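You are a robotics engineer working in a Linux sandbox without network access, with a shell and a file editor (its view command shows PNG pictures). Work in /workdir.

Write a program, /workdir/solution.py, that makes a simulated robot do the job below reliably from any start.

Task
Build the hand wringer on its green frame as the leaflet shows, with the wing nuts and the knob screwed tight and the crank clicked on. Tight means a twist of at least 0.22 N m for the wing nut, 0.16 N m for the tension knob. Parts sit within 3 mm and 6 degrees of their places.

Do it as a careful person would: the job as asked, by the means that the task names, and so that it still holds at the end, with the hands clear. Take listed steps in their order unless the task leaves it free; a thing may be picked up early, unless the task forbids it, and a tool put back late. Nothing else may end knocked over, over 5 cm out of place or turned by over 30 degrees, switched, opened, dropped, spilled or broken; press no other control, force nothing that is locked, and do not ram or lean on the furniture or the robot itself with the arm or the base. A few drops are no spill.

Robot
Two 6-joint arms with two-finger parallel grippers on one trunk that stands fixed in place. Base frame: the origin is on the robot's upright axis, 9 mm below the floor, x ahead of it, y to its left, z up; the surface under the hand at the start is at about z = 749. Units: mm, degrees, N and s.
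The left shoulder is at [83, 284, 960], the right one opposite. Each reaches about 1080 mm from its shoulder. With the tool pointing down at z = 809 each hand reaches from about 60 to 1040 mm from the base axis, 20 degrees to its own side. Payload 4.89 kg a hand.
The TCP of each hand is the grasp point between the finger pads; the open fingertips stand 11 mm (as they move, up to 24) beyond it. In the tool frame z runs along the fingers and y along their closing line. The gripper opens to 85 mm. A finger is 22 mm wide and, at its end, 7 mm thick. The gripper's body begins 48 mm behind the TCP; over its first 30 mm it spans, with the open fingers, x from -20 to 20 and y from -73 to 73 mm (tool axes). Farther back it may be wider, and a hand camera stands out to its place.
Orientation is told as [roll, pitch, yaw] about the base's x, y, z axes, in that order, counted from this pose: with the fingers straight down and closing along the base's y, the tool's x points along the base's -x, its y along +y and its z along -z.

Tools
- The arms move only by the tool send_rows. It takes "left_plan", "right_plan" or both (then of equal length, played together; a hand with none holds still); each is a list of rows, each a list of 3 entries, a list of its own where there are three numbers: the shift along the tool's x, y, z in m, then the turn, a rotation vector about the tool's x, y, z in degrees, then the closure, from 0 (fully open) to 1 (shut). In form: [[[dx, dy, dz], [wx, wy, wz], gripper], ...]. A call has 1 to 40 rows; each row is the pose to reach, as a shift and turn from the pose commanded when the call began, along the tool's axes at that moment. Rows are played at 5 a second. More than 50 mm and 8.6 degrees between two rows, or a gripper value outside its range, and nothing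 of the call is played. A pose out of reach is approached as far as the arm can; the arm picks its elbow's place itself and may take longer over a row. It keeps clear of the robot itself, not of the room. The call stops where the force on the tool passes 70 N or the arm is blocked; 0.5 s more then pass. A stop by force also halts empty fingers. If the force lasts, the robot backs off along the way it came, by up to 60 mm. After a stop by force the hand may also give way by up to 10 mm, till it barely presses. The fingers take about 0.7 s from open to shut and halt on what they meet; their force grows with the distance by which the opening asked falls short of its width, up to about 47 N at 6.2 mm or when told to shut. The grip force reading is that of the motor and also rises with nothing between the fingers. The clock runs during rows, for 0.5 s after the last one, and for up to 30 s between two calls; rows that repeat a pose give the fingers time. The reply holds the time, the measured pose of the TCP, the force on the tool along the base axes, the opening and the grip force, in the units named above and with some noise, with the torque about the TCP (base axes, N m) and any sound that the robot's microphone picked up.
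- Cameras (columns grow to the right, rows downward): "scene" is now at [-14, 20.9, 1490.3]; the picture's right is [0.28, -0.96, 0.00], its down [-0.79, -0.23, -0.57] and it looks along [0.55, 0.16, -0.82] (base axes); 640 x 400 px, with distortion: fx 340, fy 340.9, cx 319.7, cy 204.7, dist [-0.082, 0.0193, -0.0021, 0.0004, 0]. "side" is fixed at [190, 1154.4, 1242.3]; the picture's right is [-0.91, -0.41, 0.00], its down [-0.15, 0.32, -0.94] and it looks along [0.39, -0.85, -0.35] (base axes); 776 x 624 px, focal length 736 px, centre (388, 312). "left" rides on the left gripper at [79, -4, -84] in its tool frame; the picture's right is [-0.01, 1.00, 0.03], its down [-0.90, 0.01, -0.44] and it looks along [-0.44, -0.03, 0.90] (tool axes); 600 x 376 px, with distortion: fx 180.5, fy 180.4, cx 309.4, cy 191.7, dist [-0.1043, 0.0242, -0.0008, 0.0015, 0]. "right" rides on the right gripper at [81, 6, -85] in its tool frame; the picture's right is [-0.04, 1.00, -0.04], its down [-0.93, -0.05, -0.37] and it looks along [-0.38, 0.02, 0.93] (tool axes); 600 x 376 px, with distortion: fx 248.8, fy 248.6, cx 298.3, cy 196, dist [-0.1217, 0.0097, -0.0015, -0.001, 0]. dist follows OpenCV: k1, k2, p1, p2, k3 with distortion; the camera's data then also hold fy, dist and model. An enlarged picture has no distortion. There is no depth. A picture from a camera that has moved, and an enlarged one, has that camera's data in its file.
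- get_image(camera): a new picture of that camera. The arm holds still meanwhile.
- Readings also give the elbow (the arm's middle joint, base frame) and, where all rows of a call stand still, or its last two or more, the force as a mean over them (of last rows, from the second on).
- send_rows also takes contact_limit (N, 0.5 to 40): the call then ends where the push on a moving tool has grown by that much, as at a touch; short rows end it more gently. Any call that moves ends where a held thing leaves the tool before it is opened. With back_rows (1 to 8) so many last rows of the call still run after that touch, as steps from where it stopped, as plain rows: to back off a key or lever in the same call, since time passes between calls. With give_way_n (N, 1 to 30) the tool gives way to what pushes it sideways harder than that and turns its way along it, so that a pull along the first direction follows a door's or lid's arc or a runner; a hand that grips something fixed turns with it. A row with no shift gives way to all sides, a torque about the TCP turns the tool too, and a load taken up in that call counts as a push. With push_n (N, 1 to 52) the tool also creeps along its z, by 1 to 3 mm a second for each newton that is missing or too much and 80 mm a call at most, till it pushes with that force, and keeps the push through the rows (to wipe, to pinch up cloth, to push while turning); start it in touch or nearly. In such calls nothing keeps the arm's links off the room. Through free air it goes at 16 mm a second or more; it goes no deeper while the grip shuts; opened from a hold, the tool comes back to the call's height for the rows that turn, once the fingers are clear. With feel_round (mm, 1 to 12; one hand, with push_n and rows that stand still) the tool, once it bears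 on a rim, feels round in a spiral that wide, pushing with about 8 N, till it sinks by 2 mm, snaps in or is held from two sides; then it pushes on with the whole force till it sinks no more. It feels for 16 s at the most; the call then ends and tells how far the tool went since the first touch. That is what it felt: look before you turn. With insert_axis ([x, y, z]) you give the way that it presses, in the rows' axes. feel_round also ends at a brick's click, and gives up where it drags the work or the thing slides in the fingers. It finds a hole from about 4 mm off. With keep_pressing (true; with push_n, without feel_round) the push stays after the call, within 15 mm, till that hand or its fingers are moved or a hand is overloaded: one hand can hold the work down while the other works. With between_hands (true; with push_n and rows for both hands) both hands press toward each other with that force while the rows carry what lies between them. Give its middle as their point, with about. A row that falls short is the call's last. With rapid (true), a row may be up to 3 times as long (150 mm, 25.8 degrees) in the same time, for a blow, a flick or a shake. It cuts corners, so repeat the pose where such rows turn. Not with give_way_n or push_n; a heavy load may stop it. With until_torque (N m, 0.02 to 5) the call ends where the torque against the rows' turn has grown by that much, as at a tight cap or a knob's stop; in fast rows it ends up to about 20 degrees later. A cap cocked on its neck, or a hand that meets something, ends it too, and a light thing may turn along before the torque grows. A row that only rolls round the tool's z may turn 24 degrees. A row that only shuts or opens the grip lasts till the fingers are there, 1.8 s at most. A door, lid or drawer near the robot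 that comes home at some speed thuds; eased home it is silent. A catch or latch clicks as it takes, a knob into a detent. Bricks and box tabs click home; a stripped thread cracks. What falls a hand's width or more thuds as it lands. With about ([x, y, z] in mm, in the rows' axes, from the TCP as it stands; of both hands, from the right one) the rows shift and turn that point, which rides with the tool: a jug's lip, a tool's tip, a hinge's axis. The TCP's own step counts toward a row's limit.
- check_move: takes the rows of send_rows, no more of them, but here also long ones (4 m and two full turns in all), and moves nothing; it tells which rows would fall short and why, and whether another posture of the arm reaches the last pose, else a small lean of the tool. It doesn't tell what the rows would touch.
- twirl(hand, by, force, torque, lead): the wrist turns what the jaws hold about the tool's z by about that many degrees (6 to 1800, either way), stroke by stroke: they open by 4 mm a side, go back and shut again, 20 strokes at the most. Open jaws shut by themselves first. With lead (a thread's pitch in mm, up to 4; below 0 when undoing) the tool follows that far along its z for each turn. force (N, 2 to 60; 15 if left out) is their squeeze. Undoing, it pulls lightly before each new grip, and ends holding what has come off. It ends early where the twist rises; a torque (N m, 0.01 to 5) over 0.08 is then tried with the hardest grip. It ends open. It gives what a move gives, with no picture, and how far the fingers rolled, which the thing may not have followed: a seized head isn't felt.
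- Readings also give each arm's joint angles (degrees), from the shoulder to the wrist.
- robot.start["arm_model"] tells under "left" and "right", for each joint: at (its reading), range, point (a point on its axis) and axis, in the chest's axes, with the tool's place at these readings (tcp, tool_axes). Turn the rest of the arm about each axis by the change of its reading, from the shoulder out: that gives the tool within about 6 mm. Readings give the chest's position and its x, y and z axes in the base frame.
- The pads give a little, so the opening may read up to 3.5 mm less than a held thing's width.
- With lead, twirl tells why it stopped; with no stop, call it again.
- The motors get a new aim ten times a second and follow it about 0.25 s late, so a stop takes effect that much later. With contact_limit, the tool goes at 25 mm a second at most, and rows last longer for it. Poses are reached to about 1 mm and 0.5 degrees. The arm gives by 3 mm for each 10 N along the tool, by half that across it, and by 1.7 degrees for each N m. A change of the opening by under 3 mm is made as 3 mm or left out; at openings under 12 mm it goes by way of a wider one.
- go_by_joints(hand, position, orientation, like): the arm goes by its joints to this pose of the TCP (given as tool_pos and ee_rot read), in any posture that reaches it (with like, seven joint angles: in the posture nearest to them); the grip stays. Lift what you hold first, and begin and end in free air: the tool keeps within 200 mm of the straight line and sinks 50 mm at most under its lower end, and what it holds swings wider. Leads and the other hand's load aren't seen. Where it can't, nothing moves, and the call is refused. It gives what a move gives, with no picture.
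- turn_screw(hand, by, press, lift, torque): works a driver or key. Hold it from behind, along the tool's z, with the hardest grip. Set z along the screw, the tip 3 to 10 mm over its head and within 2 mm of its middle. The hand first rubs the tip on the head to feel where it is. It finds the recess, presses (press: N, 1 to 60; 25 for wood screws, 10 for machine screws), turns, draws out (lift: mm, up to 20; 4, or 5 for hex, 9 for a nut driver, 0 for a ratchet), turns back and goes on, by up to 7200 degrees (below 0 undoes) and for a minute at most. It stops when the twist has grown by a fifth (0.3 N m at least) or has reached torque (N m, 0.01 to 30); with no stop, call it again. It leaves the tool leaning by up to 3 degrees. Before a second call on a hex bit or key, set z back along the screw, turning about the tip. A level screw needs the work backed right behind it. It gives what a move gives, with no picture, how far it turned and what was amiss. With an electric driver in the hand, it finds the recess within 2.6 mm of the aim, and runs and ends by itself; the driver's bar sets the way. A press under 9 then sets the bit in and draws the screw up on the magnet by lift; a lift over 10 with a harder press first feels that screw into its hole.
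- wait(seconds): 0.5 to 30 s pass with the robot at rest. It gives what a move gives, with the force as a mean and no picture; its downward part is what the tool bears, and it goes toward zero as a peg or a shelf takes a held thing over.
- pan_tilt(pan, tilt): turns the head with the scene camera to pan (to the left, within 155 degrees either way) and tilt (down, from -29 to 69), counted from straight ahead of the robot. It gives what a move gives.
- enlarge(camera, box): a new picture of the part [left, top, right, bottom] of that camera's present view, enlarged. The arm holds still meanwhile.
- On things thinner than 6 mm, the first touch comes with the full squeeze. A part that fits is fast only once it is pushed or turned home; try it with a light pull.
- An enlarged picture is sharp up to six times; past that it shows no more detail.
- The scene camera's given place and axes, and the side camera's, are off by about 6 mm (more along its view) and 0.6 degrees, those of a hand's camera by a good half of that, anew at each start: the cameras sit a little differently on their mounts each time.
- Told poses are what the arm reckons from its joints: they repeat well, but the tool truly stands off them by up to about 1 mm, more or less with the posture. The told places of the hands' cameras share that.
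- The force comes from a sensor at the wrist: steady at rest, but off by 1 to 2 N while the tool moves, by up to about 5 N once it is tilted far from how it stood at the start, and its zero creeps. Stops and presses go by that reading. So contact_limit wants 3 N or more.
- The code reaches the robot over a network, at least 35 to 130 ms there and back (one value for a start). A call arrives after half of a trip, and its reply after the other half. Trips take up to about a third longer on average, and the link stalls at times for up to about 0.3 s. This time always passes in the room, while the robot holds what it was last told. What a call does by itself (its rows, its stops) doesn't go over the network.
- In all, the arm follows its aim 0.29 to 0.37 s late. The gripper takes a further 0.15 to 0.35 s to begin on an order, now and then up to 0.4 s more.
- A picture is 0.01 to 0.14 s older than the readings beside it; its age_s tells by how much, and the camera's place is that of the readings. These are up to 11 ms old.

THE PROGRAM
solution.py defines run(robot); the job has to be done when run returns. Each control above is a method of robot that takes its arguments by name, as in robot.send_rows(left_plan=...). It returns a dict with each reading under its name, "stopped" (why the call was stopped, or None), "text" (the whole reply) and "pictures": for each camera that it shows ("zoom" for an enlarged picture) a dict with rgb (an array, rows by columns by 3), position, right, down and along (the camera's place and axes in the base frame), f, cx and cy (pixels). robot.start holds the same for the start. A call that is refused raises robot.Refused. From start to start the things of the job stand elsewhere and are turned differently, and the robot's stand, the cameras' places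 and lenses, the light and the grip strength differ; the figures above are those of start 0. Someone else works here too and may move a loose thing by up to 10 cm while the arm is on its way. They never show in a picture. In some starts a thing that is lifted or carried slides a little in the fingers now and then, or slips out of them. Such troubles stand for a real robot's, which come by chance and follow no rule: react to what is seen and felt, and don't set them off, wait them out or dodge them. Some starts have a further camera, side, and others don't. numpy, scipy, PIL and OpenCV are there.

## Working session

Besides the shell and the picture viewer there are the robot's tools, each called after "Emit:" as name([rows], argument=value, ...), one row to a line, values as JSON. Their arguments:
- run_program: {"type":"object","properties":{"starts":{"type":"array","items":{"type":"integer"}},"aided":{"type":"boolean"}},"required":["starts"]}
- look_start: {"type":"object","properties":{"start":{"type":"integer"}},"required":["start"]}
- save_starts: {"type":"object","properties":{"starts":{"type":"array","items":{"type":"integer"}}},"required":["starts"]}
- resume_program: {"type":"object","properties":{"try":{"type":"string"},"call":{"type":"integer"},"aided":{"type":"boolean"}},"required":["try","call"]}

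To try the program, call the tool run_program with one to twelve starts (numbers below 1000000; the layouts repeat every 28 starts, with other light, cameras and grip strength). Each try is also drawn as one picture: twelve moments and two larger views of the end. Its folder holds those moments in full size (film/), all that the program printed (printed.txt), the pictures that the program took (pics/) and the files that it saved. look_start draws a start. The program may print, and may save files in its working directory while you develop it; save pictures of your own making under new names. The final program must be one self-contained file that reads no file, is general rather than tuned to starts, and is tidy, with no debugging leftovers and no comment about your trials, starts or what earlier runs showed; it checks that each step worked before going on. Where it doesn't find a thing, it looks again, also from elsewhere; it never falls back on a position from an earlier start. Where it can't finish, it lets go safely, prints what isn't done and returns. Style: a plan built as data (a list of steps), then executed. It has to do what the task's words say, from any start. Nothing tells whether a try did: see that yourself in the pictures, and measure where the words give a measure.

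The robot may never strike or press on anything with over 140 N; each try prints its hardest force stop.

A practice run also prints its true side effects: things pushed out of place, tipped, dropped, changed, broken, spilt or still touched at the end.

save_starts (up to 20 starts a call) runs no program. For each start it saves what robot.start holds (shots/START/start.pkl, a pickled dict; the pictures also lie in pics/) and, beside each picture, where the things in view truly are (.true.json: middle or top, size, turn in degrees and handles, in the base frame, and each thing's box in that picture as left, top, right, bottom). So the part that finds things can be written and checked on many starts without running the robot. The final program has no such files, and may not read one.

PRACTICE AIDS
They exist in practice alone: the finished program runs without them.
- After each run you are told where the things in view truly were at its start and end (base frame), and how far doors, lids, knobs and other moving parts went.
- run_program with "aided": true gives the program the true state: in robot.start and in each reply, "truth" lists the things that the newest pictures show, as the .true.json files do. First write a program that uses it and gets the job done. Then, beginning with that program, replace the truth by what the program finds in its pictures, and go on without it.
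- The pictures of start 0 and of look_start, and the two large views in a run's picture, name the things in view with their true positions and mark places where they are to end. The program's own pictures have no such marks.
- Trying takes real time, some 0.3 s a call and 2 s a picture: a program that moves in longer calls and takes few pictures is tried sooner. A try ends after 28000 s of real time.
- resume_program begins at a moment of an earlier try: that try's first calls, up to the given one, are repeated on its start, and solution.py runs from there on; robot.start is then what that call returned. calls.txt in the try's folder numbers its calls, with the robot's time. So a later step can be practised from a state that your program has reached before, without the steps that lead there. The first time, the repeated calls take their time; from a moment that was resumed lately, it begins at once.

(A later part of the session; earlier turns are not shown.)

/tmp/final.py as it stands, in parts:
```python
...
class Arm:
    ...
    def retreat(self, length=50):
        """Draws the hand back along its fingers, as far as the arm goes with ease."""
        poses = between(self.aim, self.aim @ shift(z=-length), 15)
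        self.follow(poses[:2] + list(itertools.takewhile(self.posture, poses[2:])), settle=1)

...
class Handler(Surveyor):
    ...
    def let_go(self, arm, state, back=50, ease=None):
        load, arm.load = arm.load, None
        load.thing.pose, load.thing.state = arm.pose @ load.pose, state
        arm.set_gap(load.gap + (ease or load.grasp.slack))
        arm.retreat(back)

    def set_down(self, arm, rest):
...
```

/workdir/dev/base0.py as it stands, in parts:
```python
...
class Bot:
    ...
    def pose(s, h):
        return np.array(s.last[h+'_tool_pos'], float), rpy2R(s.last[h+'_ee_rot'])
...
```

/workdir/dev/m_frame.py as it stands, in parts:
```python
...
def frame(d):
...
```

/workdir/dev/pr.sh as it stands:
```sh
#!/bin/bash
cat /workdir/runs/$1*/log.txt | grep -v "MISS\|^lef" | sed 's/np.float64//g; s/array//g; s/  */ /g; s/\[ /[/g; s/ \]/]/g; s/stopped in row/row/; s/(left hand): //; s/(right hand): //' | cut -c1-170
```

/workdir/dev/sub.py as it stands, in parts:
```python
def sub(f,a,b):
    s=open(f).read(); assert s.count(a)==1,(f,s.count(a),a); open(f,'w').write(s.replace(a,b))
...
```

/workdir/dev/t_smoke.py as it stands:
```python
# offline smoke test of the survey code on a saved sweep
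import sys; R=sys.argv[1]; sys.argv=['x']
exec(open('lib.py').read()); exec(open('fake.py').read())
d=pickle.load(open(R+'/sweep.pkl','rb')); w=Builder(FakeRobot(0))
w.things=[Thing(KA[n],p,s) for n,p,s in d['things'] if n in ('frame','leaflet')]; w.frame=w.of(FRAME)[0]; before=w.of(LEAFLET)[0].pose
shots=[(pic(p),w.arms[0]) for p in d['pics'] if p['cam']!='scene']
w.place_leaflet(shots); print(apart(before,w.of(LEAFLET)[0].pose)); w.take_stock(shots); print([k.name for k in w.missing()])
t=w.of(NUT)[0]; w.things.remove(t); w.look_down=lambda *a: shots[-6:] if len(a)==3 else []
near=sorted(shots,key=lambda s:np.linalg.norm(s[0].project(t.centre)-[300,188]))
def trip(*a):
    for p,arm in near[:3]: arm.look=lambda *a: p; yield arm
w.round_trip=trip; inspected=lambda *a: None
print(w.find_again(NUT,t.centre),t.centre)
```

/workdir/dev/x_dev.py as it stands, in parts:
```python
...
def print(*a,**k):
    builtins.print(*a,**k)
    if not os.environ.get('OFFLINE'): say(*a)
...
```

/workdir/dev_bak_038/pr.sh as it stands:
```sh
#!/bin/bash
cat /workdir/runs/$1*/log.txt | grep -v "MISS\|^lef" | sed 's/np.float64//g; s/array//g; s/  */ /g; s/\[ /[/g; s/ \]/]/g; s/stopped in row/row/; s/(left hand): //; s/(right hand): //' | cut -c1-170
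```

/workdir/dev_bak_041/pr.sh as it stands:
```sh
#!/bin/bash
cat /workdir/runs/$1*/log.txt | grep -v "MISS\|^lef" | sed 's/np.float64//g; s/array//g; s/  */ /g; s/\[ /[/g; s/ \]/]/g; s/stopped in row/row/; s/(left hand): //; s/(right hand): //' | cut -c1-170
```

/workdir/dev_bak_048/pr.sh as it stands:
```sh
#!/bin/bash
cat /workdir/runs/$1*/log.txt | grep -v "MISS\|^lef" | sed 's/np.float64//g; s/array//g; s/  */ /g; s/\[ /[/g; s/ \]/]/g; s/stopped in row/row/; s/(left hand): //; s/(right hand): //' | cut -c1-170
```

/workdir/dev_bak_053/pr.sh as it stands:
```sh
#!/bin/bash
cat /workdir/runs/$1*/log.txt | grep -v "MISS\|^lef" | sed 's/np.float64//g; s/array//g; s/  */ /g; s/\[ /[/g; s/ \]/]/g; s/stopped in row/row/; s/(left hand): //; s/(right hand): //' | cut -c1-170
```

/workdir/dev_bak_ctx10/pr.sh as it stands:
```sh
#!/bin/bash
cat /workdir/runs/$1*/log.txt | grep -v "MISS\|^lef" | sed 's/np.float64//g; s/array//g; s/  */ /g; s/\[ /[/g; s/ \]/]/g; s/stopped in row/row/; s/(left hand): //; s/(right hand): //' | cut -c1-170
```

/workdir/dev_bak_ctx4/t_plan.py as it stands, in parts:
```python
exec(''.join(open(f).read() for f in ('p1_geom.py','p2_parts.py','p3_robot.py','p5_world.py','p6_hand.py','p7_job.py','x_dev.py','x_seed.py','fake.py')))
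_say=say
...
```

```bash
cd /workdir/dev; PYTHONPATH=. python3 - <<'EOF'
from sub import *
sub('p6_hand.py','''        arm.retreat(back)
''','''        toward_wall = -arm.aim[:3, 2] @ self.frame.pose[:3, 0]
        arm.retreat(min(back, 85 / max(toward_wall, 0.1)))
''')
EOF
sed -i 's/\[6:7\]/[2:7]/' /tmp/t3.py; python3 /tmp/t3.py | cut -c1-200; python3 strip.py /tmp/final.py; ./build.sh $(cat PARTS) x_dev.py; python3 t_smoke.py ../runs/031_start204 | tail -3 | cut -c1-200; python3 -c "print([(s,s%28) for s in range(324,345)])"
```

```text
350 left ['lower', 'let_go', 'let_go', 'retreat'] (array([ 1.75, 44.97, -0.  ]), -2.225948102344646) [102. 105. 188.]
2 wall 399.0 -1.0 [('block', 350), ('pan', 228)] 0 []
348 left ['lower', 'let_go', 'let_go', 'retreat'] (array([ 3.09, 44.89, -0.  ]), -3.9331877919084994) [101. 105. 189.]
3 wall 423.0 0.0 [('block', 348), ('roller', 238)] 0 []
350 left ['lower', 'let_go', 'let_go', 'retreat'] (array([ 0.93, 44.99, -0.  ]), -1.1880962603727987) [102. 105. 188.]
4 wall 414.0 0.5 [('block', 350), ('block', 223)] 0 []
5 wall 408.0 0.0 [('block', 260), ('pan', 72)] 1 []
350 left ['lower', 'let_go', 'let_go', 'retreat'] (array([-4.36, 44.79,  0.  ]), 5.554838177038041) [102. 105. 188.]
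6 wall 408.0 0.5 [('block', 350), ('roller', 155)] 0 []
unknown set()
unused set() set()
2438 lines; over 140: []
  best pose [(48, np.float64(0.86), np.float64(0.63), [0.3, 1.0, -0.0]), (54, np.float64(0.81), np.float64(0.65), [-0.0, 1.0, -0.0]), (54, np.float64(0.81), np.float64(0.65), [-0.0, 1.0, -0.0]), (59, 
 inspect wing nut 0.86 0.65 [445.83 345.76 757.2 ] [-0.19  0.98  0.  ] 
True [444.93 345.77 757.58]
[(324, 16), (325, 17), (326, 18), (327, 19), (328, 20), (329, 21), (330, 22), (331, 23), (332, 24), (333, 25), (334, 26), (335, 27), (336, 0), (337, 1), (338, 2), (339, 3), (340, 4), (341, 5), (342, 6), (343, 7), (344, 8)]
```

Emit:
run_program(starts=[319,326,332,335,336,338], aided=true)

```text
start 319: the program ran to its end; ended at 7109 s after 2462 calls; force stops 0; side effects: none; picture: runs/056_start319/film.png
truly, at the start (base frame, mm): drip pan middle [479.0, 221.0, 756.0], turned 97.0 degrees; pale bearing block middle [479.0, -209.0, 756.0], turned -58.0 degrees; dark bearing block middle [495.0, 352.0, 762.0], turned 132.0 degrees; coil spring middle [685.0, 180.0, 759.0], turned -8.0 degrees; feed board middle [595.0, -114.0, 751.0], turned 7.0 degrees; pale bearing block middle [391.0, 77.0, 756.0], turned -42.0 degrees; dark bearing block middle [478.0, 34.0, 762.0], turned 115.0 degrees; coil spring middle [471.0, -307.0, 759.0], turned 14.0 degrees; feed board middle [619.0, -193.0, 751.0], turned 5.0 degrees; grey roller middle [559.0, 596.0, 776.0], turned 79.0 degrees; white roller middle [562.0, 677.0, 776.0], turned 78.0 degrees; pressure bar middle [623.0, 443.0, 751.0], turned -171.0 degrees; top bridge middle [364.0, 245.0, 755.0], turned -86.0 degrees; gear guard middle [448.0, 459.0, 799.0], turned -159.0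 degrees; wing nut middle [357.0, 424.0, 754.0], turned -106.0 degrees; wing nut middle [545.0, 188.0, 753.0], turned 115.0 degrees
truly, at the end (base frame, mm): drip pan middle [599.0, 227.0, 764.0], turned -88.0 degrees; pale bearing block middle [602.0, 122.0, 814.0], turned -88.0 degrees; dark bearing block middle [603.0, 122.0, 889.0], turned 92.0 degrees; coil spring middle [603.0, 123.0, 909.0], turned 110.0 degrees; feed board middle [595.0, -114.0, 751.0], turned 7.0 degrees; pale bearing block middle [594.0, 332.0, 814.0], turned -88.0 degrees; dark bearing block middle [595.0, 332.0, 889.0], turned 92.0 degrees; coil spring middle [595.0, 332.0, 909.0], turned 74.0 degrees; feed board middle [619.0, -193.0, 751.0], turned 5.0 degrees; grey roller middle [598.0, 223.0, 826.0], turned 2.0 degrees; white roller middle [598.0, 233.0, 872.0], turned 2.0 degrees; pressure bar middle [598.0, 227.0, 929.0], turned 92.0 degrees; top bridge middle [598.0, 228.0, 945.0], turned 92.0 degrees; gear guard middle [593.0, 360.0, 849.0], turned -88.0 degrees; wing nut middle [628.0, 123.0, 966.0], turned 105.0 degrees; wing nut middle [568.0, 331.0, 966.0], turned 119.0 degrees
Fitting the dark bearing block: the dark bearing block slipped from the fingers.
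Fitting the top bridge: the top bridge slipped from the fingers.
Fitting the wing nut: the wing nut slipped from the fingers.
Fitting the tension knob: the tension knob is not screwed down.
Fitting the tension knob: the tension knob is not screwed down.
Fitting the tension knob: the tension knob is not screwed down.
Fitting the tension knob: the tension knob is not screwed down.
Fitting the tension knob: the tension knob is not screwed down.
Fitting the tension knob: the tension knob is not screwed down.
Fitting the tension knob: the tension knob is not screwed down.
Fitting the tension knob: the tension knob is not screwed down.
Fitting the tension knob: the tension knob is not screwed down.
Fitting the tension knob: the tension knob is not screwed down.
Fitting the tension knob: the tension knob is not screwed down.
Fitting the tension knob: the tension knob is not screwed down.
Fitting the tension knob: the tension knob is not screwed down.
Fitting the tension knob: the tension knob is not screwed down.
Not finished: tension knob, feed board, feed board, crank.

start 326: the program ran to its end; ended at 217 s after 93 calls; force stops 0; side effects: none; picture: runs/056_start326/film.png
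truly, at the start (base frame, mm): drip pan middle [435.0, 230.0, 749.0], turned -84.0 degrees; pale bearing block middle [457.0, -78.0, 749.0], turned -62.0 degrees; dark bearing block middle [340.0, 44.0, 755.0], turned 95.0 degrees; coil spring middle [351.0, 444.0, 752.0], turned -160.0 degrees; feed board middle [609.0, -119.0, 744.0], turned -3.0 degrees; pale bearing block middle [364.0, -45.0, 749.0], turned 21.0 degrees; dark bearing block middle [707.0, 6.0, 755.0], turned -138.0 degrees; coil spring middle [490.0, 92.0, 752.0], turned 122.0 degrees; feed board middle [617.0, -244.0, 744.0], turned 170.0 degrees; grey roller middle [643.0, 623.0, 768.0], turned 111.0 degrees; white roller middle [605.0, 694.0, 768.0], turned 111.0 degrees; pressure bar middle [732.0, 398.0, 744.0], turned 12.0 degrees; top bridge middle [344.0, 229.0, 748.0], turned -87.0 degrees; gear guard middle [474.0, 457.0, 792.0], turned 152.0 degrees; wing nut middle [445.0, -249.0, 747.0], turned -152.0 degrees; wing nut middle [417.0, 564.0, 747.0], turned 49.0 degrees
truly, at the end (base frame, mm): drip pan middle [563.0, 265.0, 757.0], turned -89.0 degrees; pale bearing block middle [457.0, -78.0, 749.0], turned -62.0 degrees; dark bearing block middle [340.0, 44.0, 755.0], turned 95.0 degrees; coil spring middle [351.0, 444.0, 752.0], turned -160.0 degrees; feed board middle [609.0, -119.0, 744.0], turned -3.0 degrees; pale bearing block middle [562.0, 370.0, 807.0], turned 91.0 degrees; dark bearing block middle [707.0, 6.0, 755.0], turned -138.0 degrees; coil spring middle [490.0, 92.0, 752.0], turned 122.0 degrees; feed board middle [617.0, -244.0, 744.0], turned 170.0 degrees; grey roller middle [643.0, 623.0, 768.0], turned 111.0 degrees; white roller middle [605.0, 694.0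, 768.0], turned 111.0 degrees; pressure bar middle [732.0, 398.0, 744.0], turned 12.0 degrees; top bridge middle [344.0, 229.0, 748.0], turned -87.0 degrees; gear guard middle [474.0, 457.0, 792.0], turned 152.0 degrees; wing nut middle [445.0, -249.0, 747.0], turned -152.0 degrees; wing nut middle [417.0, 564.0, 747.0], turned 49.0 degrees
Fitting the pale bearing block: the pale bearing block does not go in as it is held.
Fitting the pale bearing block: the pale bearing block has slid too far in the fingers.
Fitting the pale bearing block: the pale bearing block has slid too far in the fingers.
Fitting the pale bearing block: the pale bearing block has slid too far in the fingers.
Fitting the pale bearing block: the pale bearing block has slid too far in the fingers.
Fitting the pale bearing block: the pale bearing block has slid too far in the fingers.
Fitting the pale bearing block: the pale bearing block has slid too far in the fingers.
Fitting the pale bearing block: the pale bearing block has slid too far in the fingers.
Fitting the pale bearing block: the pale bearing block has slid too far in the fingers.
Fitting the pale bearing block: the pale bearing block has slid too far in the fingers.
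Fitting the pale bearing block: the pale bearing block has slid too far in the fingers.
Fitting the pale bearing block: the pale bearing block has slid too far in the fingers.
Fitting the pale bearing block: the pale bearing block has slid too far in the fingers.
Fitting the pale bearing block: the pale bearing block has slid too far in the fingers.
Clearing the left hand: the pale bearing block has slid too far in the fingers.
Not finished: pale bearing block, pale bearing block, grey roller, white roller, dark bearing block, dark bearing block, coil spring, coil spring, pressure bar, gear guard, top bridge, wing nut, wing nut, tension knob, feed board, feed board, crank.

start 332: the program ran to its end; ended at 1466 s after 636 calls; force stops 0; side effects: none; picture: runs/056_start332/film.png
truly, at the start (base frame, mm): drip pan middle [395.0, 126.0, 742.0], turned -90.0 degrees; pale bearing block middle [589.0, -42.0, 742.0], turned 54.0 degrees; dark bearing block middle [328.0, -41.0, 748.0], turned -51.0 degrees; coil spring middle [284.0, -195.0, 745.0], turned 21.0 degrees; feed board middle [452.0, -249.0, 737.0], turned -165.0 degrees; pale bearing block middle [402.0, 383.0, 742.0], turned -112.0 degrees; dark bearing block middle [482.0, -21.0, 748.0], turned 12.0 degrees; coil spring middle [284.0, -357.0, 745.0], turned 168.0 degrees; feed board middle [454.0, 665.0, 737.0], turned 15.0 degrees; grey roller middle [577.0, 441.0, 762.0], turned 86.0 degrees; white roller middle [579.0, 521.0, 762.0], turned 86.0 degrees; pressure bar middle [501.0, -317.0, 737.0], turned -172.0 degrees; top bridge middle [305.0, 177.0, 741.0], turned -93.0 degrees; gear guard middle [466.0, 333.0, 785.0], turned 102.0 degrees; wing nut middle [616.0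, 49.0, 740.0], turned 152.0 degrees; wing nut middle [383.0, 480.0, 740.0], turned 143.0 degrees
truly, at the end (base frame, mm): drip pan middle [515.0, 146.0, 750.0], turned 88.0 degrees; pale bearing block middle [510.0, 41.0, 800.0], turned -92.0 degrees; dark bearing block middle [518.0, 251.0, 876.0], turned -92.0 degrees; coil spring middle [518.0, 251.0, 896.0], turned 79.0 degrees; feed board middle [575.0, 143.0, 817.0], turned -92.0 degrees; pale bearing block middle [518.0, 251.0, 800.0], turned -92.0 degrees; dark bearing block middle [511.0, 41.0, 876.0], turned -92.0 degrees; coil spring middle [510.0, 41.0, 896.0], turned 180.0 degrees; feed board middle [454.0, 147.0, 817.0], turned -92.0 degrees; grey roller middle [514.0, 144.0, 813.0], turned -2.0 degrees; white roller middle [514.0, 154.0, 858.0], turned -2.0 degrees; pressure bar middle [515.0, 146.0, 916.0], turned -92.0 degrees; top bridge middle [515.0, 145.0, 939.0], turned -92.0 degrees; gear guard middle [519.0, 278.0, 835.0], turned -92.0 degrees; wing nut middle [537.0, 40.0, 952.0], turned -98.0 degrees; wing nut middle [493.0, 251.0, 952.0], turned 115.0 degrees
Fitting the dark bearing block: the fingers did not close on the dark bearing block.
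The wringer is built.

start 335: the program ran to its end; ended at 1563 s after 707 calls; force stops 0; side effects: none; picture: runs/056_start335/film.png
truly, at the start (base frame, mm): drip pan middle [479.0, 209.0, 748.0], turned -100.0 degrees; pale bearing block middle [666.0, 316.0, 748.0], turned -169.0 degrees; dark bearing block middle [531.0, 79.0, 754.0], turned 180.0 degrees; coil spring middle [365.0, 33.0, 751.0], turned 87.0 degrees; feed board middle [621.0, -133.0, 743.0], turned -18.0 degrees; pale bearing block middle [424.0, -14.0, 748.0], turned 6.0 degrees; dark bearing block middle [684.0, 47.0, 754.0], turned -170.0 degrees; coil spring middle [504.0, 379.0, 751.0], turned -102.0 degrees; feed board middle [552.0, -268.0, 743.0], turned -30.0 degrees; grey roller middle [617.0, 561.0, 768.0], turned 114.0 degrees; white roller middle [576.0, 630.0, 768.0], turned 114.0 degrees; pressure bar middle [575.0, 464.0, 743.0], turned 12.0 degrees; top bridge middle [377.0, 295.0, 747.0], turned -98.0 degrees; gear guard middle [562.0, 381.0, 791.0], turned 178.0 degrees; wing nut middle [364.0, -106.0, 746.0], turned 38.0 degrees; wing nut middle [537.0, 201.0, 746.0], turned 97.0 degrees
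truly, at the end (base frame, mm): drip pan middle [600.0, 194.0, 756.0], turned -91.0 degrees; pale bearing block middle [598.0, 90.0, 806.0], turned -91.0 degrees; dark bearing block middle [598.0, 90.0, 882.0], turned 90.0 degrees; coil spring middle [598.0, 90.0, 902.0], turned 116.0 degrees; feed board middle [659.0, 193.0, 823.0], turned 90.0 degrees; pale bearing block middle [600.0, 300.0, 806.0], turned 89.0 degrees; dark bearing block middle [600.0, 300.0, 882.0], turned 89.0 degrees; coil spring middle [600.0, 300.0, 902.0], turned -103.0 degrees; feed board middle [539.0, 195.0, 823.0], turned 89.0 degrees; grey roller middle [600.0, 193.0, 819.0], turned -1.0 degrees; white roller middle [600.0, 203.0, 864.0], turned -1.0 degrees; pressure bar middle [600.0, 194.0, 922.0], turned 89.0 degrees; top bridge middle [600.0, 194.0, 945.0], turned 89.0 degrees; gear guard middle [601.0, 327.0, 841.0], turned -91.0 degrees; wing nut middle [575.0, 299.0, 958.0], turned 116.0 degrees; wing nut middle [624.0, 89.0, 958.0], turned 84.0 degrees
Fitting the wing nut: stopped in row 1 (right hand): the held thing left the tool; the commanded pose is now the measured one.
Fitting the wing nut: the wing nut is not where it was.
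Fitting the wing nut: the fingers did not close on the wing nut.
The wringer is built.

start 336: the program ran to its end; ended at 1306 s after 560 calls; force stops 0; side effects: none; picture: runs/056_start336/film.png
truly, at the start (base frame, mm): drip pan middle [509.0, 210.0, 760.0], turned -100.0 degrees; pale bearing block middle [497.0, 344.0, 761.0], turned -136.0 degrees; dark bearing block middle [507.0, 478.0, 766.0], turned 172.0 degrees; coil spring middle [351.0, 46.0, 763.0], turned -152.0 degrees; feed board middle [596.0, -159.0, 755.0], turned -10.0 degrees; pale bearing block middle [546.0, 84.0, 761.0], turned 33.0 degrees; dark bearing block middle [657.0, -34.0, 766.0], turned 129.0 degrees; coil spring middle [432.0, 54.0, 763.0], turned -59.0 degrees; feed board middle [526.0, -272.0, 755.0], turned 21.0 degrees; grey roller middle [727.0, 588.0, 780.0], turned 103.0 degrees; white roller middle [699.0, 664.0, 780.0], turned 103.0 degrees; pressure bar middle [812.0, 331.0, 755.0], turned 156.0 degrees; top bridge middle [398.0, 227.0, 759.0], turned -95.0 degrees; gear guard middle [552.0, 415.0, 803.0], turned -83.0 degrees; wing nut middle [448.0, -109.0, 758.0], turned -13.0 degrees; wing nut middle [327.0, -303.0, 758.0], turned 42.0 degrees
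truly, at the end (base frame, mm): drip pan middle [621.0, 217.0, 768.0], turned -96.0 degrees; pale bearing block middle [632.0, 323.0, 819.0], turned -97.0 degrees; dark bearing block middle [632.0, 323.0, 894.0], turned 83.0 degrees; coil spring middle [608.0, 114.0, 914.0], turned -115.0 degrees; feed board middle [681.0, 211.0, 835.0], turned -97.0 degrees; pale bearing block middle [608.0, 115.0, 819.0], turned 83.0 degrees; dark bearing block middle [608.0, 115.0, 894.0], turned 84.0 degrees; coil spring middle [632.0, 323.0, 914.0], turned -37.0 degrees; feed board middle [561.0, 225.0, 835.0], turned 83.0 degrees; grey roller middle [621.0, 217.0, 831.0], turned -7.0 degrees; white roller middle [623.0, 226.0, 876.0], turned -7.0 degrees; pressure bar middle [622.0, 218.0, 934.0], turned 83.0 degrees; top bridge middle [621.0, 218.0, 957.0], turned -97.0 degrees; gear guard middle [636.0, 350.0, 853.0], turned -96.0 degrees; wing nut middle [635.0, 111.0, 970.0], turned 159.0 degrees; wing nut middle [607.0, 326.0, 970.0], turned 149.0 degrees
Fitting the pale bearing block: the fingers did not close on the pale bearing block.
The wringer is built.

start 338: the program ran to its end; ended at 1249 s after 557 calls; force stops 0; side effects: none; picture: runs/056_start338/film.png
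truly, at the start (base frame, mm): drip pan middle [656.0, 209.0, 753.0], turned -123.0 degrees; pale bearing block middle [620.0, 356.0, 753.0], turned -69.0 degrees; dark bearing block middle [402.0, 174.0, 759.0], turned -119.0 degrees; coil spring middle [301.0, -265.0, 756.0], turned 150.0 degrees; feed board middle [519.0, -131.0, 748.0], turned 12.0 degrees; pale bearing block middle [327.0, 7.0, 753.0], turned -143.0 degrees; dark bearing block middle [538.0, 67.0, 759.0], turned 130.0 degrees; coil spring middle [293.0, -83.0, 756.0], turned 124.0 degrees; feed board middle [489.0, -239.0, 748.0], turned 179.0 degrees; grey roller middle [611.0, 592.0, 773.0], turned 91.0 degrees; white roller middle [600.0, 672.0, 773.0], turned 91.0 degrees; pressure bar middle [582.0, 446.0, 748.0], turned -14.0 degrees; top bridge middle [311.0, 188.0, 752.0], turned -89.0 degrees; gear guard middle [486.0, 397.0, 796.0], turned -104.0 degrees; wing nut middle [422.0, -322.0, 751.0], turned 65.0 degrees; wing nut middle [440.0, 274.0, 751.0], turned -41.0 degrees
truly, at the end (base frame, mm): drip pan middle [540.0, 217.0, 761.0], turned -92.0 degrees; pale bearing block middle [535.0, 112.0, 811.0], turned 88.0 degrees; dark bearing block middle [544.0, 322.0, 887.0], turned -92.0 degrees; coil spring middle [535.0, 112.0, 907.0], turned 133.0 degrees; feed board middle [480.0, 219.0, 828.0], turned 88.0 degrees; pale bearing block middle [543.0, 322.0, 811.0], turned -92.0 degrees; dark bearing block middle [536.0, 112.0, 887.0], turned 88.0 degrees; coil spring middle [543.0, 322.0, 907.0], turned 178.0 degrees; feed board middle [599.0, 214.0, 828.0], turned -92.0 degrees; grey roller middle [539.0, 215.0, 823.0], turned -2.0 degrees; white roller middle [541.0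, 225.0, 869.0], turned -2.0 degrees; pressure bar middle [539.0, 216.0, 927.0], turned -92.0 degrees; top bridge middle [539.0, 216.0, 950.0], turned -92.0 degrees; gear guard middle [545.0, 349.0, 846.0], turned -92.0 degrees; wing nut middle [562.0, 110.0, 963.0], turned 165.0 degrees; wing nut middle [518.0, 322.0, 963.0], turned -66.0 degrees
The wringer is built.
```

```bash
cd /workdir/dev; ./pr.sh 056_start326 | awk '/^DONE/{buf=""} {buf=buf"\n"$0} END{print buf}' | cut -c1-170 | head -24; sed -n '/def measure_load/,/def let_go/p' p6_hand.py | grep -v "say(\|case(\|dbg(" | tail -32; grep -h FAR ../runs/056_*/log.txt | tr '\n' ' '
```

```text
DONE drip pan 55 147.0 181 36
 locate pale bearing block left 0.91 [0.19 0.3 0.07 0. -0. -0.01]
 grip False 23.0 23.4 [-0.04 0.29 -0.02 -0.1 0.1 -0.2] [-0.3 -0.7 1.]
 locate pale bearing block left 0.86 [-6.85 -0.83 0.11 0. 0. -5.93]
== pale bearing block left 5.0 release at 16
 in hand [0.64, 0.63, 0.54, 0.54, 0.49, 0.65] 0.65 [-4.48 -0.19 4.65 -0.01 0.26 -0.47 0.74] TRUE[0.3 1.8 0.1]
 guide 0.96 [-0.14 0.12 0.09 0. 0. 0.]
 feed True [-0.23 0.06 139.88 -0.05 -0.65 -0.09] [-0.23 0.06 0.] [-0.9 0. 2.] None
 in hand [0.64, 0.68, 0.68, 0.68, 0.64, 0.71] 0.7 [-0.36 -0.07 1.4 -0.22 2.5 -0.08 0.12] TRUE[-1. 1.1 0.8]
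 feed True [0.75 -0.15 137.7 -0.05 -0.35 0.06] [-0.35 -0.15 0.] [-0.1 0.3 2.4] None
 in hand [0.66, 0.61, 0.71, 0.66, 0.67, 0.71] 0.7 [0.27 0.01 2.85 0.22 9.42 0.23 0.11] TRUE[-1.9 0.6 3.9]
Fitting the pale bearing block: the pale bearing block does not go in as it is held.
Fitting the pale bearing block: the pale bearing block has slid too far in the fingers.
Fitting the pale bearing block: the pale bearing block has slid too far in the fingers.
Fitting the pale bearing block: the pale bearing block has slid too far in the fingers.
Fitting the pale bearing block: the pale bearing block has slid too far in the fingers.
Fitting the pale bearing block: the pale bearing block has slid too far in the fingers.
Fitting the pale bearing block: the pale bearing block has slid too far in the fingers.
Fitting the pale bearing block: the pale bearing block has slid too far in the fingers.
Fitting the pale bearing block: the pale bearing block has slid too far in the fingers.
Fitting the pale bearing block: the pale bearing block has slid too far in the fingers.
Fitting the pale bearing block: the pale bearing block has slid too far in the fingers.
Fitting the pale bearing block: the pale bearing block has slid too far in the fingers.
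        else:
            roll = 10 if load.thing.kind is CRANK else 0.5      # about its round handle
            spread, tilts = (1 + 2 * abs(down[0]), 0.5, 4, roll, 20, 0.7, 1), np.arange(-45, 46, min(5, 170 / shape.radius))

        def held(x):
            return pads @ motion(x[:6]) @ inv(pads) @ load.pose

        def place(x, _):
            return inv(arm.mount) @ shift(*ray * x[6]) @ held(x)
        guesses = sorted((np.r_[down * sunk, 0, tilt, 0, 0] for sunk in (0, 3, 6, 9) for tilt in tilts),
                         key=lambda x: promise(picture, shape, place(x, picture), screens[-1:]))[-4:]
        fits = [fit_edges([picture], shape, place, spread, (3, 2, 1, 0.6), screens, x) for x in [0] + guesses]
        fit = max(fits, key=lambda fit: fit.merit + 0.03 * (fit is fits[0]))
        fit = shaken(fit, [picture], shape, place, spread, screens)
        shown, whole = (len(shown_edges(picture, shape, inv(arm.mount) @ load.pose, some)[0]) for some in (screens, screens[-1:]))
        if fit.support > 0.45 and shown > 0.6 * whole:
            load.pose = held(fit.x)
        return picture

    def bring(self, arm, pose):
        """Carries the load to this pose; a long one is first checked well above it, as its ends may have swung."""
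        load = arm.load
        radius = load.thing.kind.shape.radius
        above = load.tool_at(lifted(pose, 0.6 * radius))
        if radius > 45 and self.is_clear(arm, [above], arm.gap, 2, load=load) and self.way_to(arm, above):
            self.go(arm, above)
            self.measure_load(arm)
        if not self.is_clear(arm, [load.tool_at(pose)], arm.gap, 0.5):
            raise Trouble("the %s has slid too far in the fingers" % load.thing.kind.name)
        self.go(arm, load.tool_at(pose))

    def let_go(self, arm, state, back=50, ease=None):
  FAR 68 350   FAR 33 307   FAR 33 303   FAR 371 316   FAR 75 344   FAR 34 303   FAR 68 350 
```

```bash
cd /workdir/dev; ./pr.sh 056_start319 | awk '/^DONE gear/{p=1} /^DONE top/{p=0} p' | cut -c1-260 | sed 's/np.float64//g' | head -30; ls ../runs/056_start319 | grep -i bridge | tr '\n' ' '; ls ../runs/056_start326 | grep "^d0" | tail -22 | head -10 | tr '\n' ' '
```

```text
DONE gear guard 230 539.6 583 69
 locate top bridge left 0.94 [-0.07 -0.04 0.47 -0.01 0. -0.14]
 grip False 28.0 28 [0.29 -0.16 -0.26 -0.1 -0.01 -0.05] [1.3 -0.7 0.4]
 locate top bridge left 0.88 [-0.25 0.24 -0.04 -0.01 -0. 0.04]
== top bridge left 0.0 release at 0.0
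 HEARD 239 thud
 SLIP 239 row 13 the held thing left the tool; 0.0 28.0 [580.6 228.9 1086.7] [216.39 -16.14 331.87]
Fitting the top bridge: the top bridge slipped from the fingers.
 in guides 0.4 [1.88 -1.3 -7.83 0.1 -7.83 -0.09] TRUE[-201.6 23.8 -188.1]
 sightings top bridge [((0.73), [398.0, 249.0]), ((0.71), [397.0, 250.0]), ((0.71), [562.0, 257.0]), ((0.6), [553.0, 269.0]), ((0.43), [556.0, 257.0])]
 best pose [(0, (0.2), (0.29), [-1.0, 0.0, -0.0]), (59, (0.54), (0.69), [0.0, 0.1, -1.0]), (75, (0.58), (0.67), [0.0, 0.1, -1.0]), (644, (0.85), (0.76), [-0.0, -0.0, 1.0]
 inspect top bridge 0.85 0.76 [398.28 249.73 761.48] [-0. -0. 1.] TRUE[-0.3 0.3 -6.4]
 locate top bridge left 0.85 [-0.38 -0.09 0.81 -0.02 0. 0.09]
 grip False 28.0 28 [-0.38 0.03 -0.04 -0.01 -0.03 0.09] [-0.2 -0.3 0.8]
 locate top bridge left 0.85 [0.01 0.12 0.27 -0. -0. -0.08]
== top bridge left 0.0 release at 0.0
 in hand [0.73, 0.54, 0.73, 0.73, 0.73, 0.73] 0.83 [-0.15 -0.2 -0.15 -0.04 -0.07 -0.03 0.07] TRUE[0.6 -0.3 -7.2]
 in hand [0.7, 0.62, 0.7, 0.7, 0.7, 0.7] 0.82 [-0.07 -0.02 -0. 0.01 0.06 -0.01 0.04] TRUE[0.1 -0. -7.6]
 guide 0.89 [-0.04 0.13 -0.18 0. -0. 0.]
 feed True [0.26 0.38 1.29 0.21 -0.02 -0.15] [0.26 0.38 0.] [0.3 -0.1 -1.3] None
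 let go 40.8 [0.4 -0.5 0.7] None
 seated 0.88 1.3 [0.93 0.72 0.65 -0.33 0.22 -0.04] TRUE[0.6 0.5 -6.7]
d233_locate_top_bridge.jpg d237_locate_top_bridge.jpg d248_guides_top_bridge.jpg d259_inspect_top_bridge.jpg d262_locate_top_bridge.jpg d266_locate_top_bridge.jpg d270_held_top_bridge.jpg d272_held_top_bridge.jpg d277_seated_top_bridge.jpg d041_locate_drip_pan.jpg d045_locate_drip_pan.jpg d048_held_drip_pan.jpg d050_held_drip_pan.jpg d055_seated_drip_pan.jpg d057_locate_pale_bearing_block.jpg d061_locate_pale_bearing_block.jpg d064_held_pale_bearing_block.jpg d068_held_pale_bearing_block.jpg d072_held_pale_bearing_block.jpg 
```

```bash
cd /workdir/dev; A=../runs/056_start319; B=../runs/056_start326; python3 - <<'EOF'
from PIL import Image
A='/workdir/runs/056_start319/';B='/workdir/runs/056_start326/'
im=Image.new('RGB',(1400,300+220*2))
im.paste(Image.open(A+'d259_inspect_top_bridge.jpg'),(0,0))
a=Image.open(A+'pics/262_zoom.png').convert('RGB').rotate(180); a.thumbnail((480,300)); im.paste(a,(910,0))
for k,f in enumerate([A+'pics/266_zoom.png',A+'pics/277_zoom.png',A+'d277_seated_top_bridge.jpg',B+'pics/061_zoom.png',B+'d057_locate_pale_bearing_block.jpg',B+'d061_locate_pale_bearing_block.jpg',B+'d064_held_pale_bearing_block.jpg',B+'d072_held_pale_bearing_block.jpg']):
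    try: a=Image.open(f).convert('RGB')
    except Exception: a=Image.open(f.replace('zoom','left')).convert('RGB')
    if 'pics' in f: a=a.rotate(180)
    a.thumbnail((350,220)); im.paste(a,(350*(k%4),300+220*(k//4)))
im.save('/tmp/m1.png')
EOF
grep "best pose" $A/log.txt | sed -n '1,9p' | sed 's/np.float64//g' | grep "644" | cut -c1-420; sed -n '/^def evidence/,/^def lying/p' p4_see.py p1_geom.py | head -24
```

```text
  best pose [(0, (0.2), (0.29), [-1.0, 0.0, -0.0]), (59, (0.54), (0.69), [0.0, 0.1, -1.0]), (75, (0.58), (0.67), [0.0, 0.1, -1.0]), (644, (0.85), (0.76), [-0.0, -0.0, 1.0]), (783, (0.94), (0.8), [-0.0, 0.0, -1.0])]
def evidence(picture, shape, pose, screens):
    """The length (mm) of the picture's edges that the shape accounts for, less that of its edges which are not there."""
    index, uv, normal, _ = shown_edges(picture, shape, inv(picture.pose) @ pose, screens, None)
    if len(index) < 5:
        return 0
    scale = picture.scale(apply(pose, shape.centre))
    offset, strength = edge_offsets(picture, uv, normal, max(0.7 * scale, 1), 1)
    held = np.clip((strength[:, 0] - 1) / 3, 0, 1)
    uv = uv + normal * offset * (held[:, None] > 0)
    gaps = uv[:, None] - uv
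    same = (np.linalg.norm(gaps, axis=2) < 5 * scale) & (np.abs((gaps * normal).sum(2)) < 1.5)
    return 10 * (held - 0.5) @ (shape.weight[index] / (same @ shape.weight[index]))


@dataclass
class Fit:
    x: np.ndarray
    support: float = 0.0      # the share of the outline that has an edge under it
    merit: float = 0.0        # how closely all its edges are met


def fit_edges(views, shape, place, spread, reaches, screens=(), start=0.0):
    """Finds the numbers x for which the shape, at place(x, picture) in each camera's axes, lies on the pictures'
    edges. spread tells how far each number may be from zero; reaches (mm) are the search widths, round by round."""Traceback (most recent call last):
  File "<stdin>", line 5, in <module>
    fp = builtins.open(filename, "rb")
FileNotFoundError: [Errno 2] No such file or directory: '/workdir/runs/056_start319/pics/262_zoom.png'
```

View /tmp/m1.png

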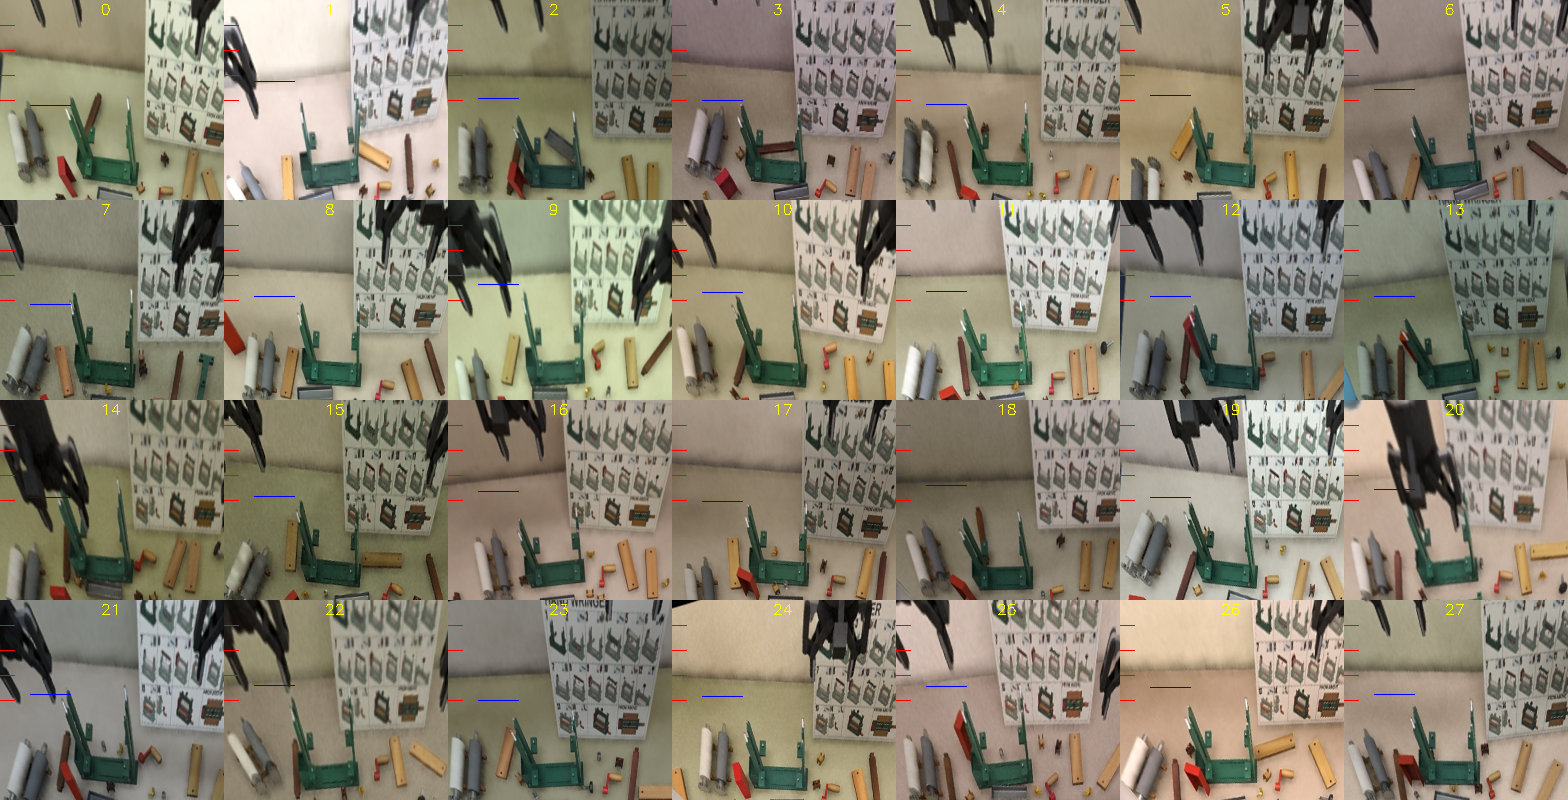

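```bash
cd /workdir/dev; python3 - <<'EOF'
from PIL import Image
import glob
A='/workdir/runs/056_start319/';B='/workdir/runs/056_start326/'
im=Image.new('RGB',(1400,300+220))
im.paste(Image.open(A+'d259_inspect_top_bridge.jpg'),(0,0))
a=Image.open(A+'d277_seated_top_bridge.jpg').convert('RGB'); a.thumbnail((480,300)); im.paste(a,(910,0))
for k,f in enumerate([B+'d057_locate_pale_bearing_block.jpg',B+'d061_locate_pale_bearing_block.jpg',B+'d064_held_pale_bearing_block.jpg',B+'d072_held_pale_bearing_block.jpg']):
    a=Image.open(f).convert('RGB')
    a.thumbnail((350,220)); im.paste(a,(350*(k%4),300+220*(k//4)))
im.save('/tmp/m3.png')
EOF
```

```text
(no output)
```

View /tmp/m3.png

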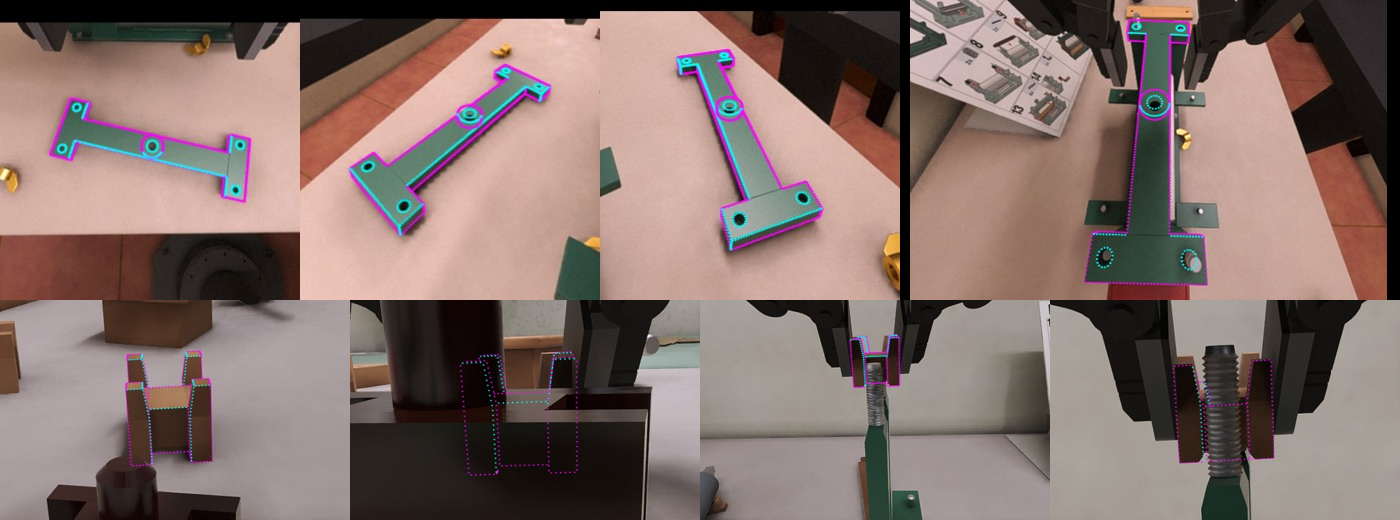

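```bash
cd /workdir/dev; sed -n 15,17p x_dev.py | cut -c1-420; grep -n "class Load" -A10 p*.py | cut -d- -f3-; for s in 319 335; do ./pr.sh 056_start$s | awk '/^DONE top/{p=1} /^== tension/{p=0} p' | grep -E "relay|draw|inspect|Fitting|SLIP|DONE" | cut -c1-150; done
```

```text
def case(what,w,arm,p,thing,before,after):
    dbg(what+' '+thing.kind.name,p,[(thing.kind.shape,after)])
    with open('cases.pkl','ab') as f: pickle.dump(dict(what=what,n=w.robot._n,arm=arm.name,gap=arm.gap,cam=p.pose,tool=p.tool,kind=thing.kind.name,before=before,after=after,truth=w.robot._truth,things=[(t.kind.name,t.pose,t.state) for t in w.things if t is not thing]),f)
p5_world.py:22:class Load:
    thing: Thing
    grasp: Grasp
    pose: np.ndarray          # of the thing, in the tool's axes
    gap: float = 0.0

    def tool_at(self, pose):
        """The tool's pose that brings the thing to this pose."""
        spin = heading((self.grasp.pose @ self.pose)[:3, 0]) if self.thing.kind.round else 0
        return pose @ turn(z=spin) @ inv(self.pose)

DONE top bridge 277 661.5 712 88
relay wing nut left 39.8 13.0 7.87 [480.45 475.34 753.71] [0. 1. 0.]
 SLIP 287 row 3 the held thing left the tool; 22.1 40.0 [361.9 423.3 811.9] [4.03 -1.35 58.33]
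Fitting the wing nut: the wing nut slipped from the fingers.
 inspect wing nut 0.8 0.73 [323. 439.78 752.75] [0.01 0.82 -0.57] TRUE[-0. 0.3 -3.6]
draw out wing nut left 38.29 7.83 38 5.91 [-80. -260.]
 inspect wing nut 0.89 0.77 [475.13 -64.88 752.63] [-0.01 0.82 -0.57] TRUE[-3.4 -3.3 -3.5]
relay wing nut right 39.8 13.0 7.87 [440.45 235.34 753.71] [0. 1. 0.]
relay wing nut left 39.8 13.0 6.0 [440.45 230.95 750.] [0. 0.59 0.81]
 inspect wing nut 0.96 0.69 [440.14 238.52 755.38] [0. -0. 1.] TRUE[-0.1 -0.5 0.6]
DONE wing nut 461 1078.8 1229 118
draw out wing nut left 32.29 5.23 26 15.3 [80. -240.]
 inspect wing nut 0.87 0.75 [409.69 194.95 752.53] [-0. 0.82 -0.57] TRUE[-2.7 3. -3.4]
relay wing nut left 39.8 13.0 7.87 [440.45 235.34 753.71] [0. 1. 0.]
relay wing nut right 39.8 13.0 4.53 [440.45 224.69 744.71] [0. 0. 1.]
DONE wing nut 747 1515.7 2006 131
DONE top bridge 296 683.0 775 97
DONE wing nut 389 864.5 978 101
relay wing nut left 39.8 13.0 7.87 [425.54 212.58 745.79] [0. 1. 0.]
relay wing nut right 39.8 13.0 5.53 [425.54 201.93 736.79] [0. 0. 1.]
Fitting the wing nut: row 1 the held thing left the tool; the commanded pose is now the measured one.
relay wing nut right 39.8 13.0 4.53 [425.54 201.93 736.79] [0. 0. 1.]
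Fitting the wing nut: the wing nut is not where it was.
 inspect wing nut 0.86 0.57 [439.08 215.51 745.56] [-0.33 0.95 0.] TRUE[-3.1 2.1 -0.6]
relay wing nut left 39.8 13.0 6.0 [425.54 208.19 742.08] [0. 0.59 0.81]
 inspect wing nut 0.82 0.64 [421.85 215.04 747.9] [0. -0. 1.] TRUE[0.2 -1. 0.1]
Fitting the wing nut: the fingers did not close on the wing nut.
 inspect wing nut 0.85 0.65 [359.78 257.86 747.32] [0. 0. 1.] TRUE[0.2 -0.9 0.7]
DONE wing nut 573 1263.0 1380 130
```

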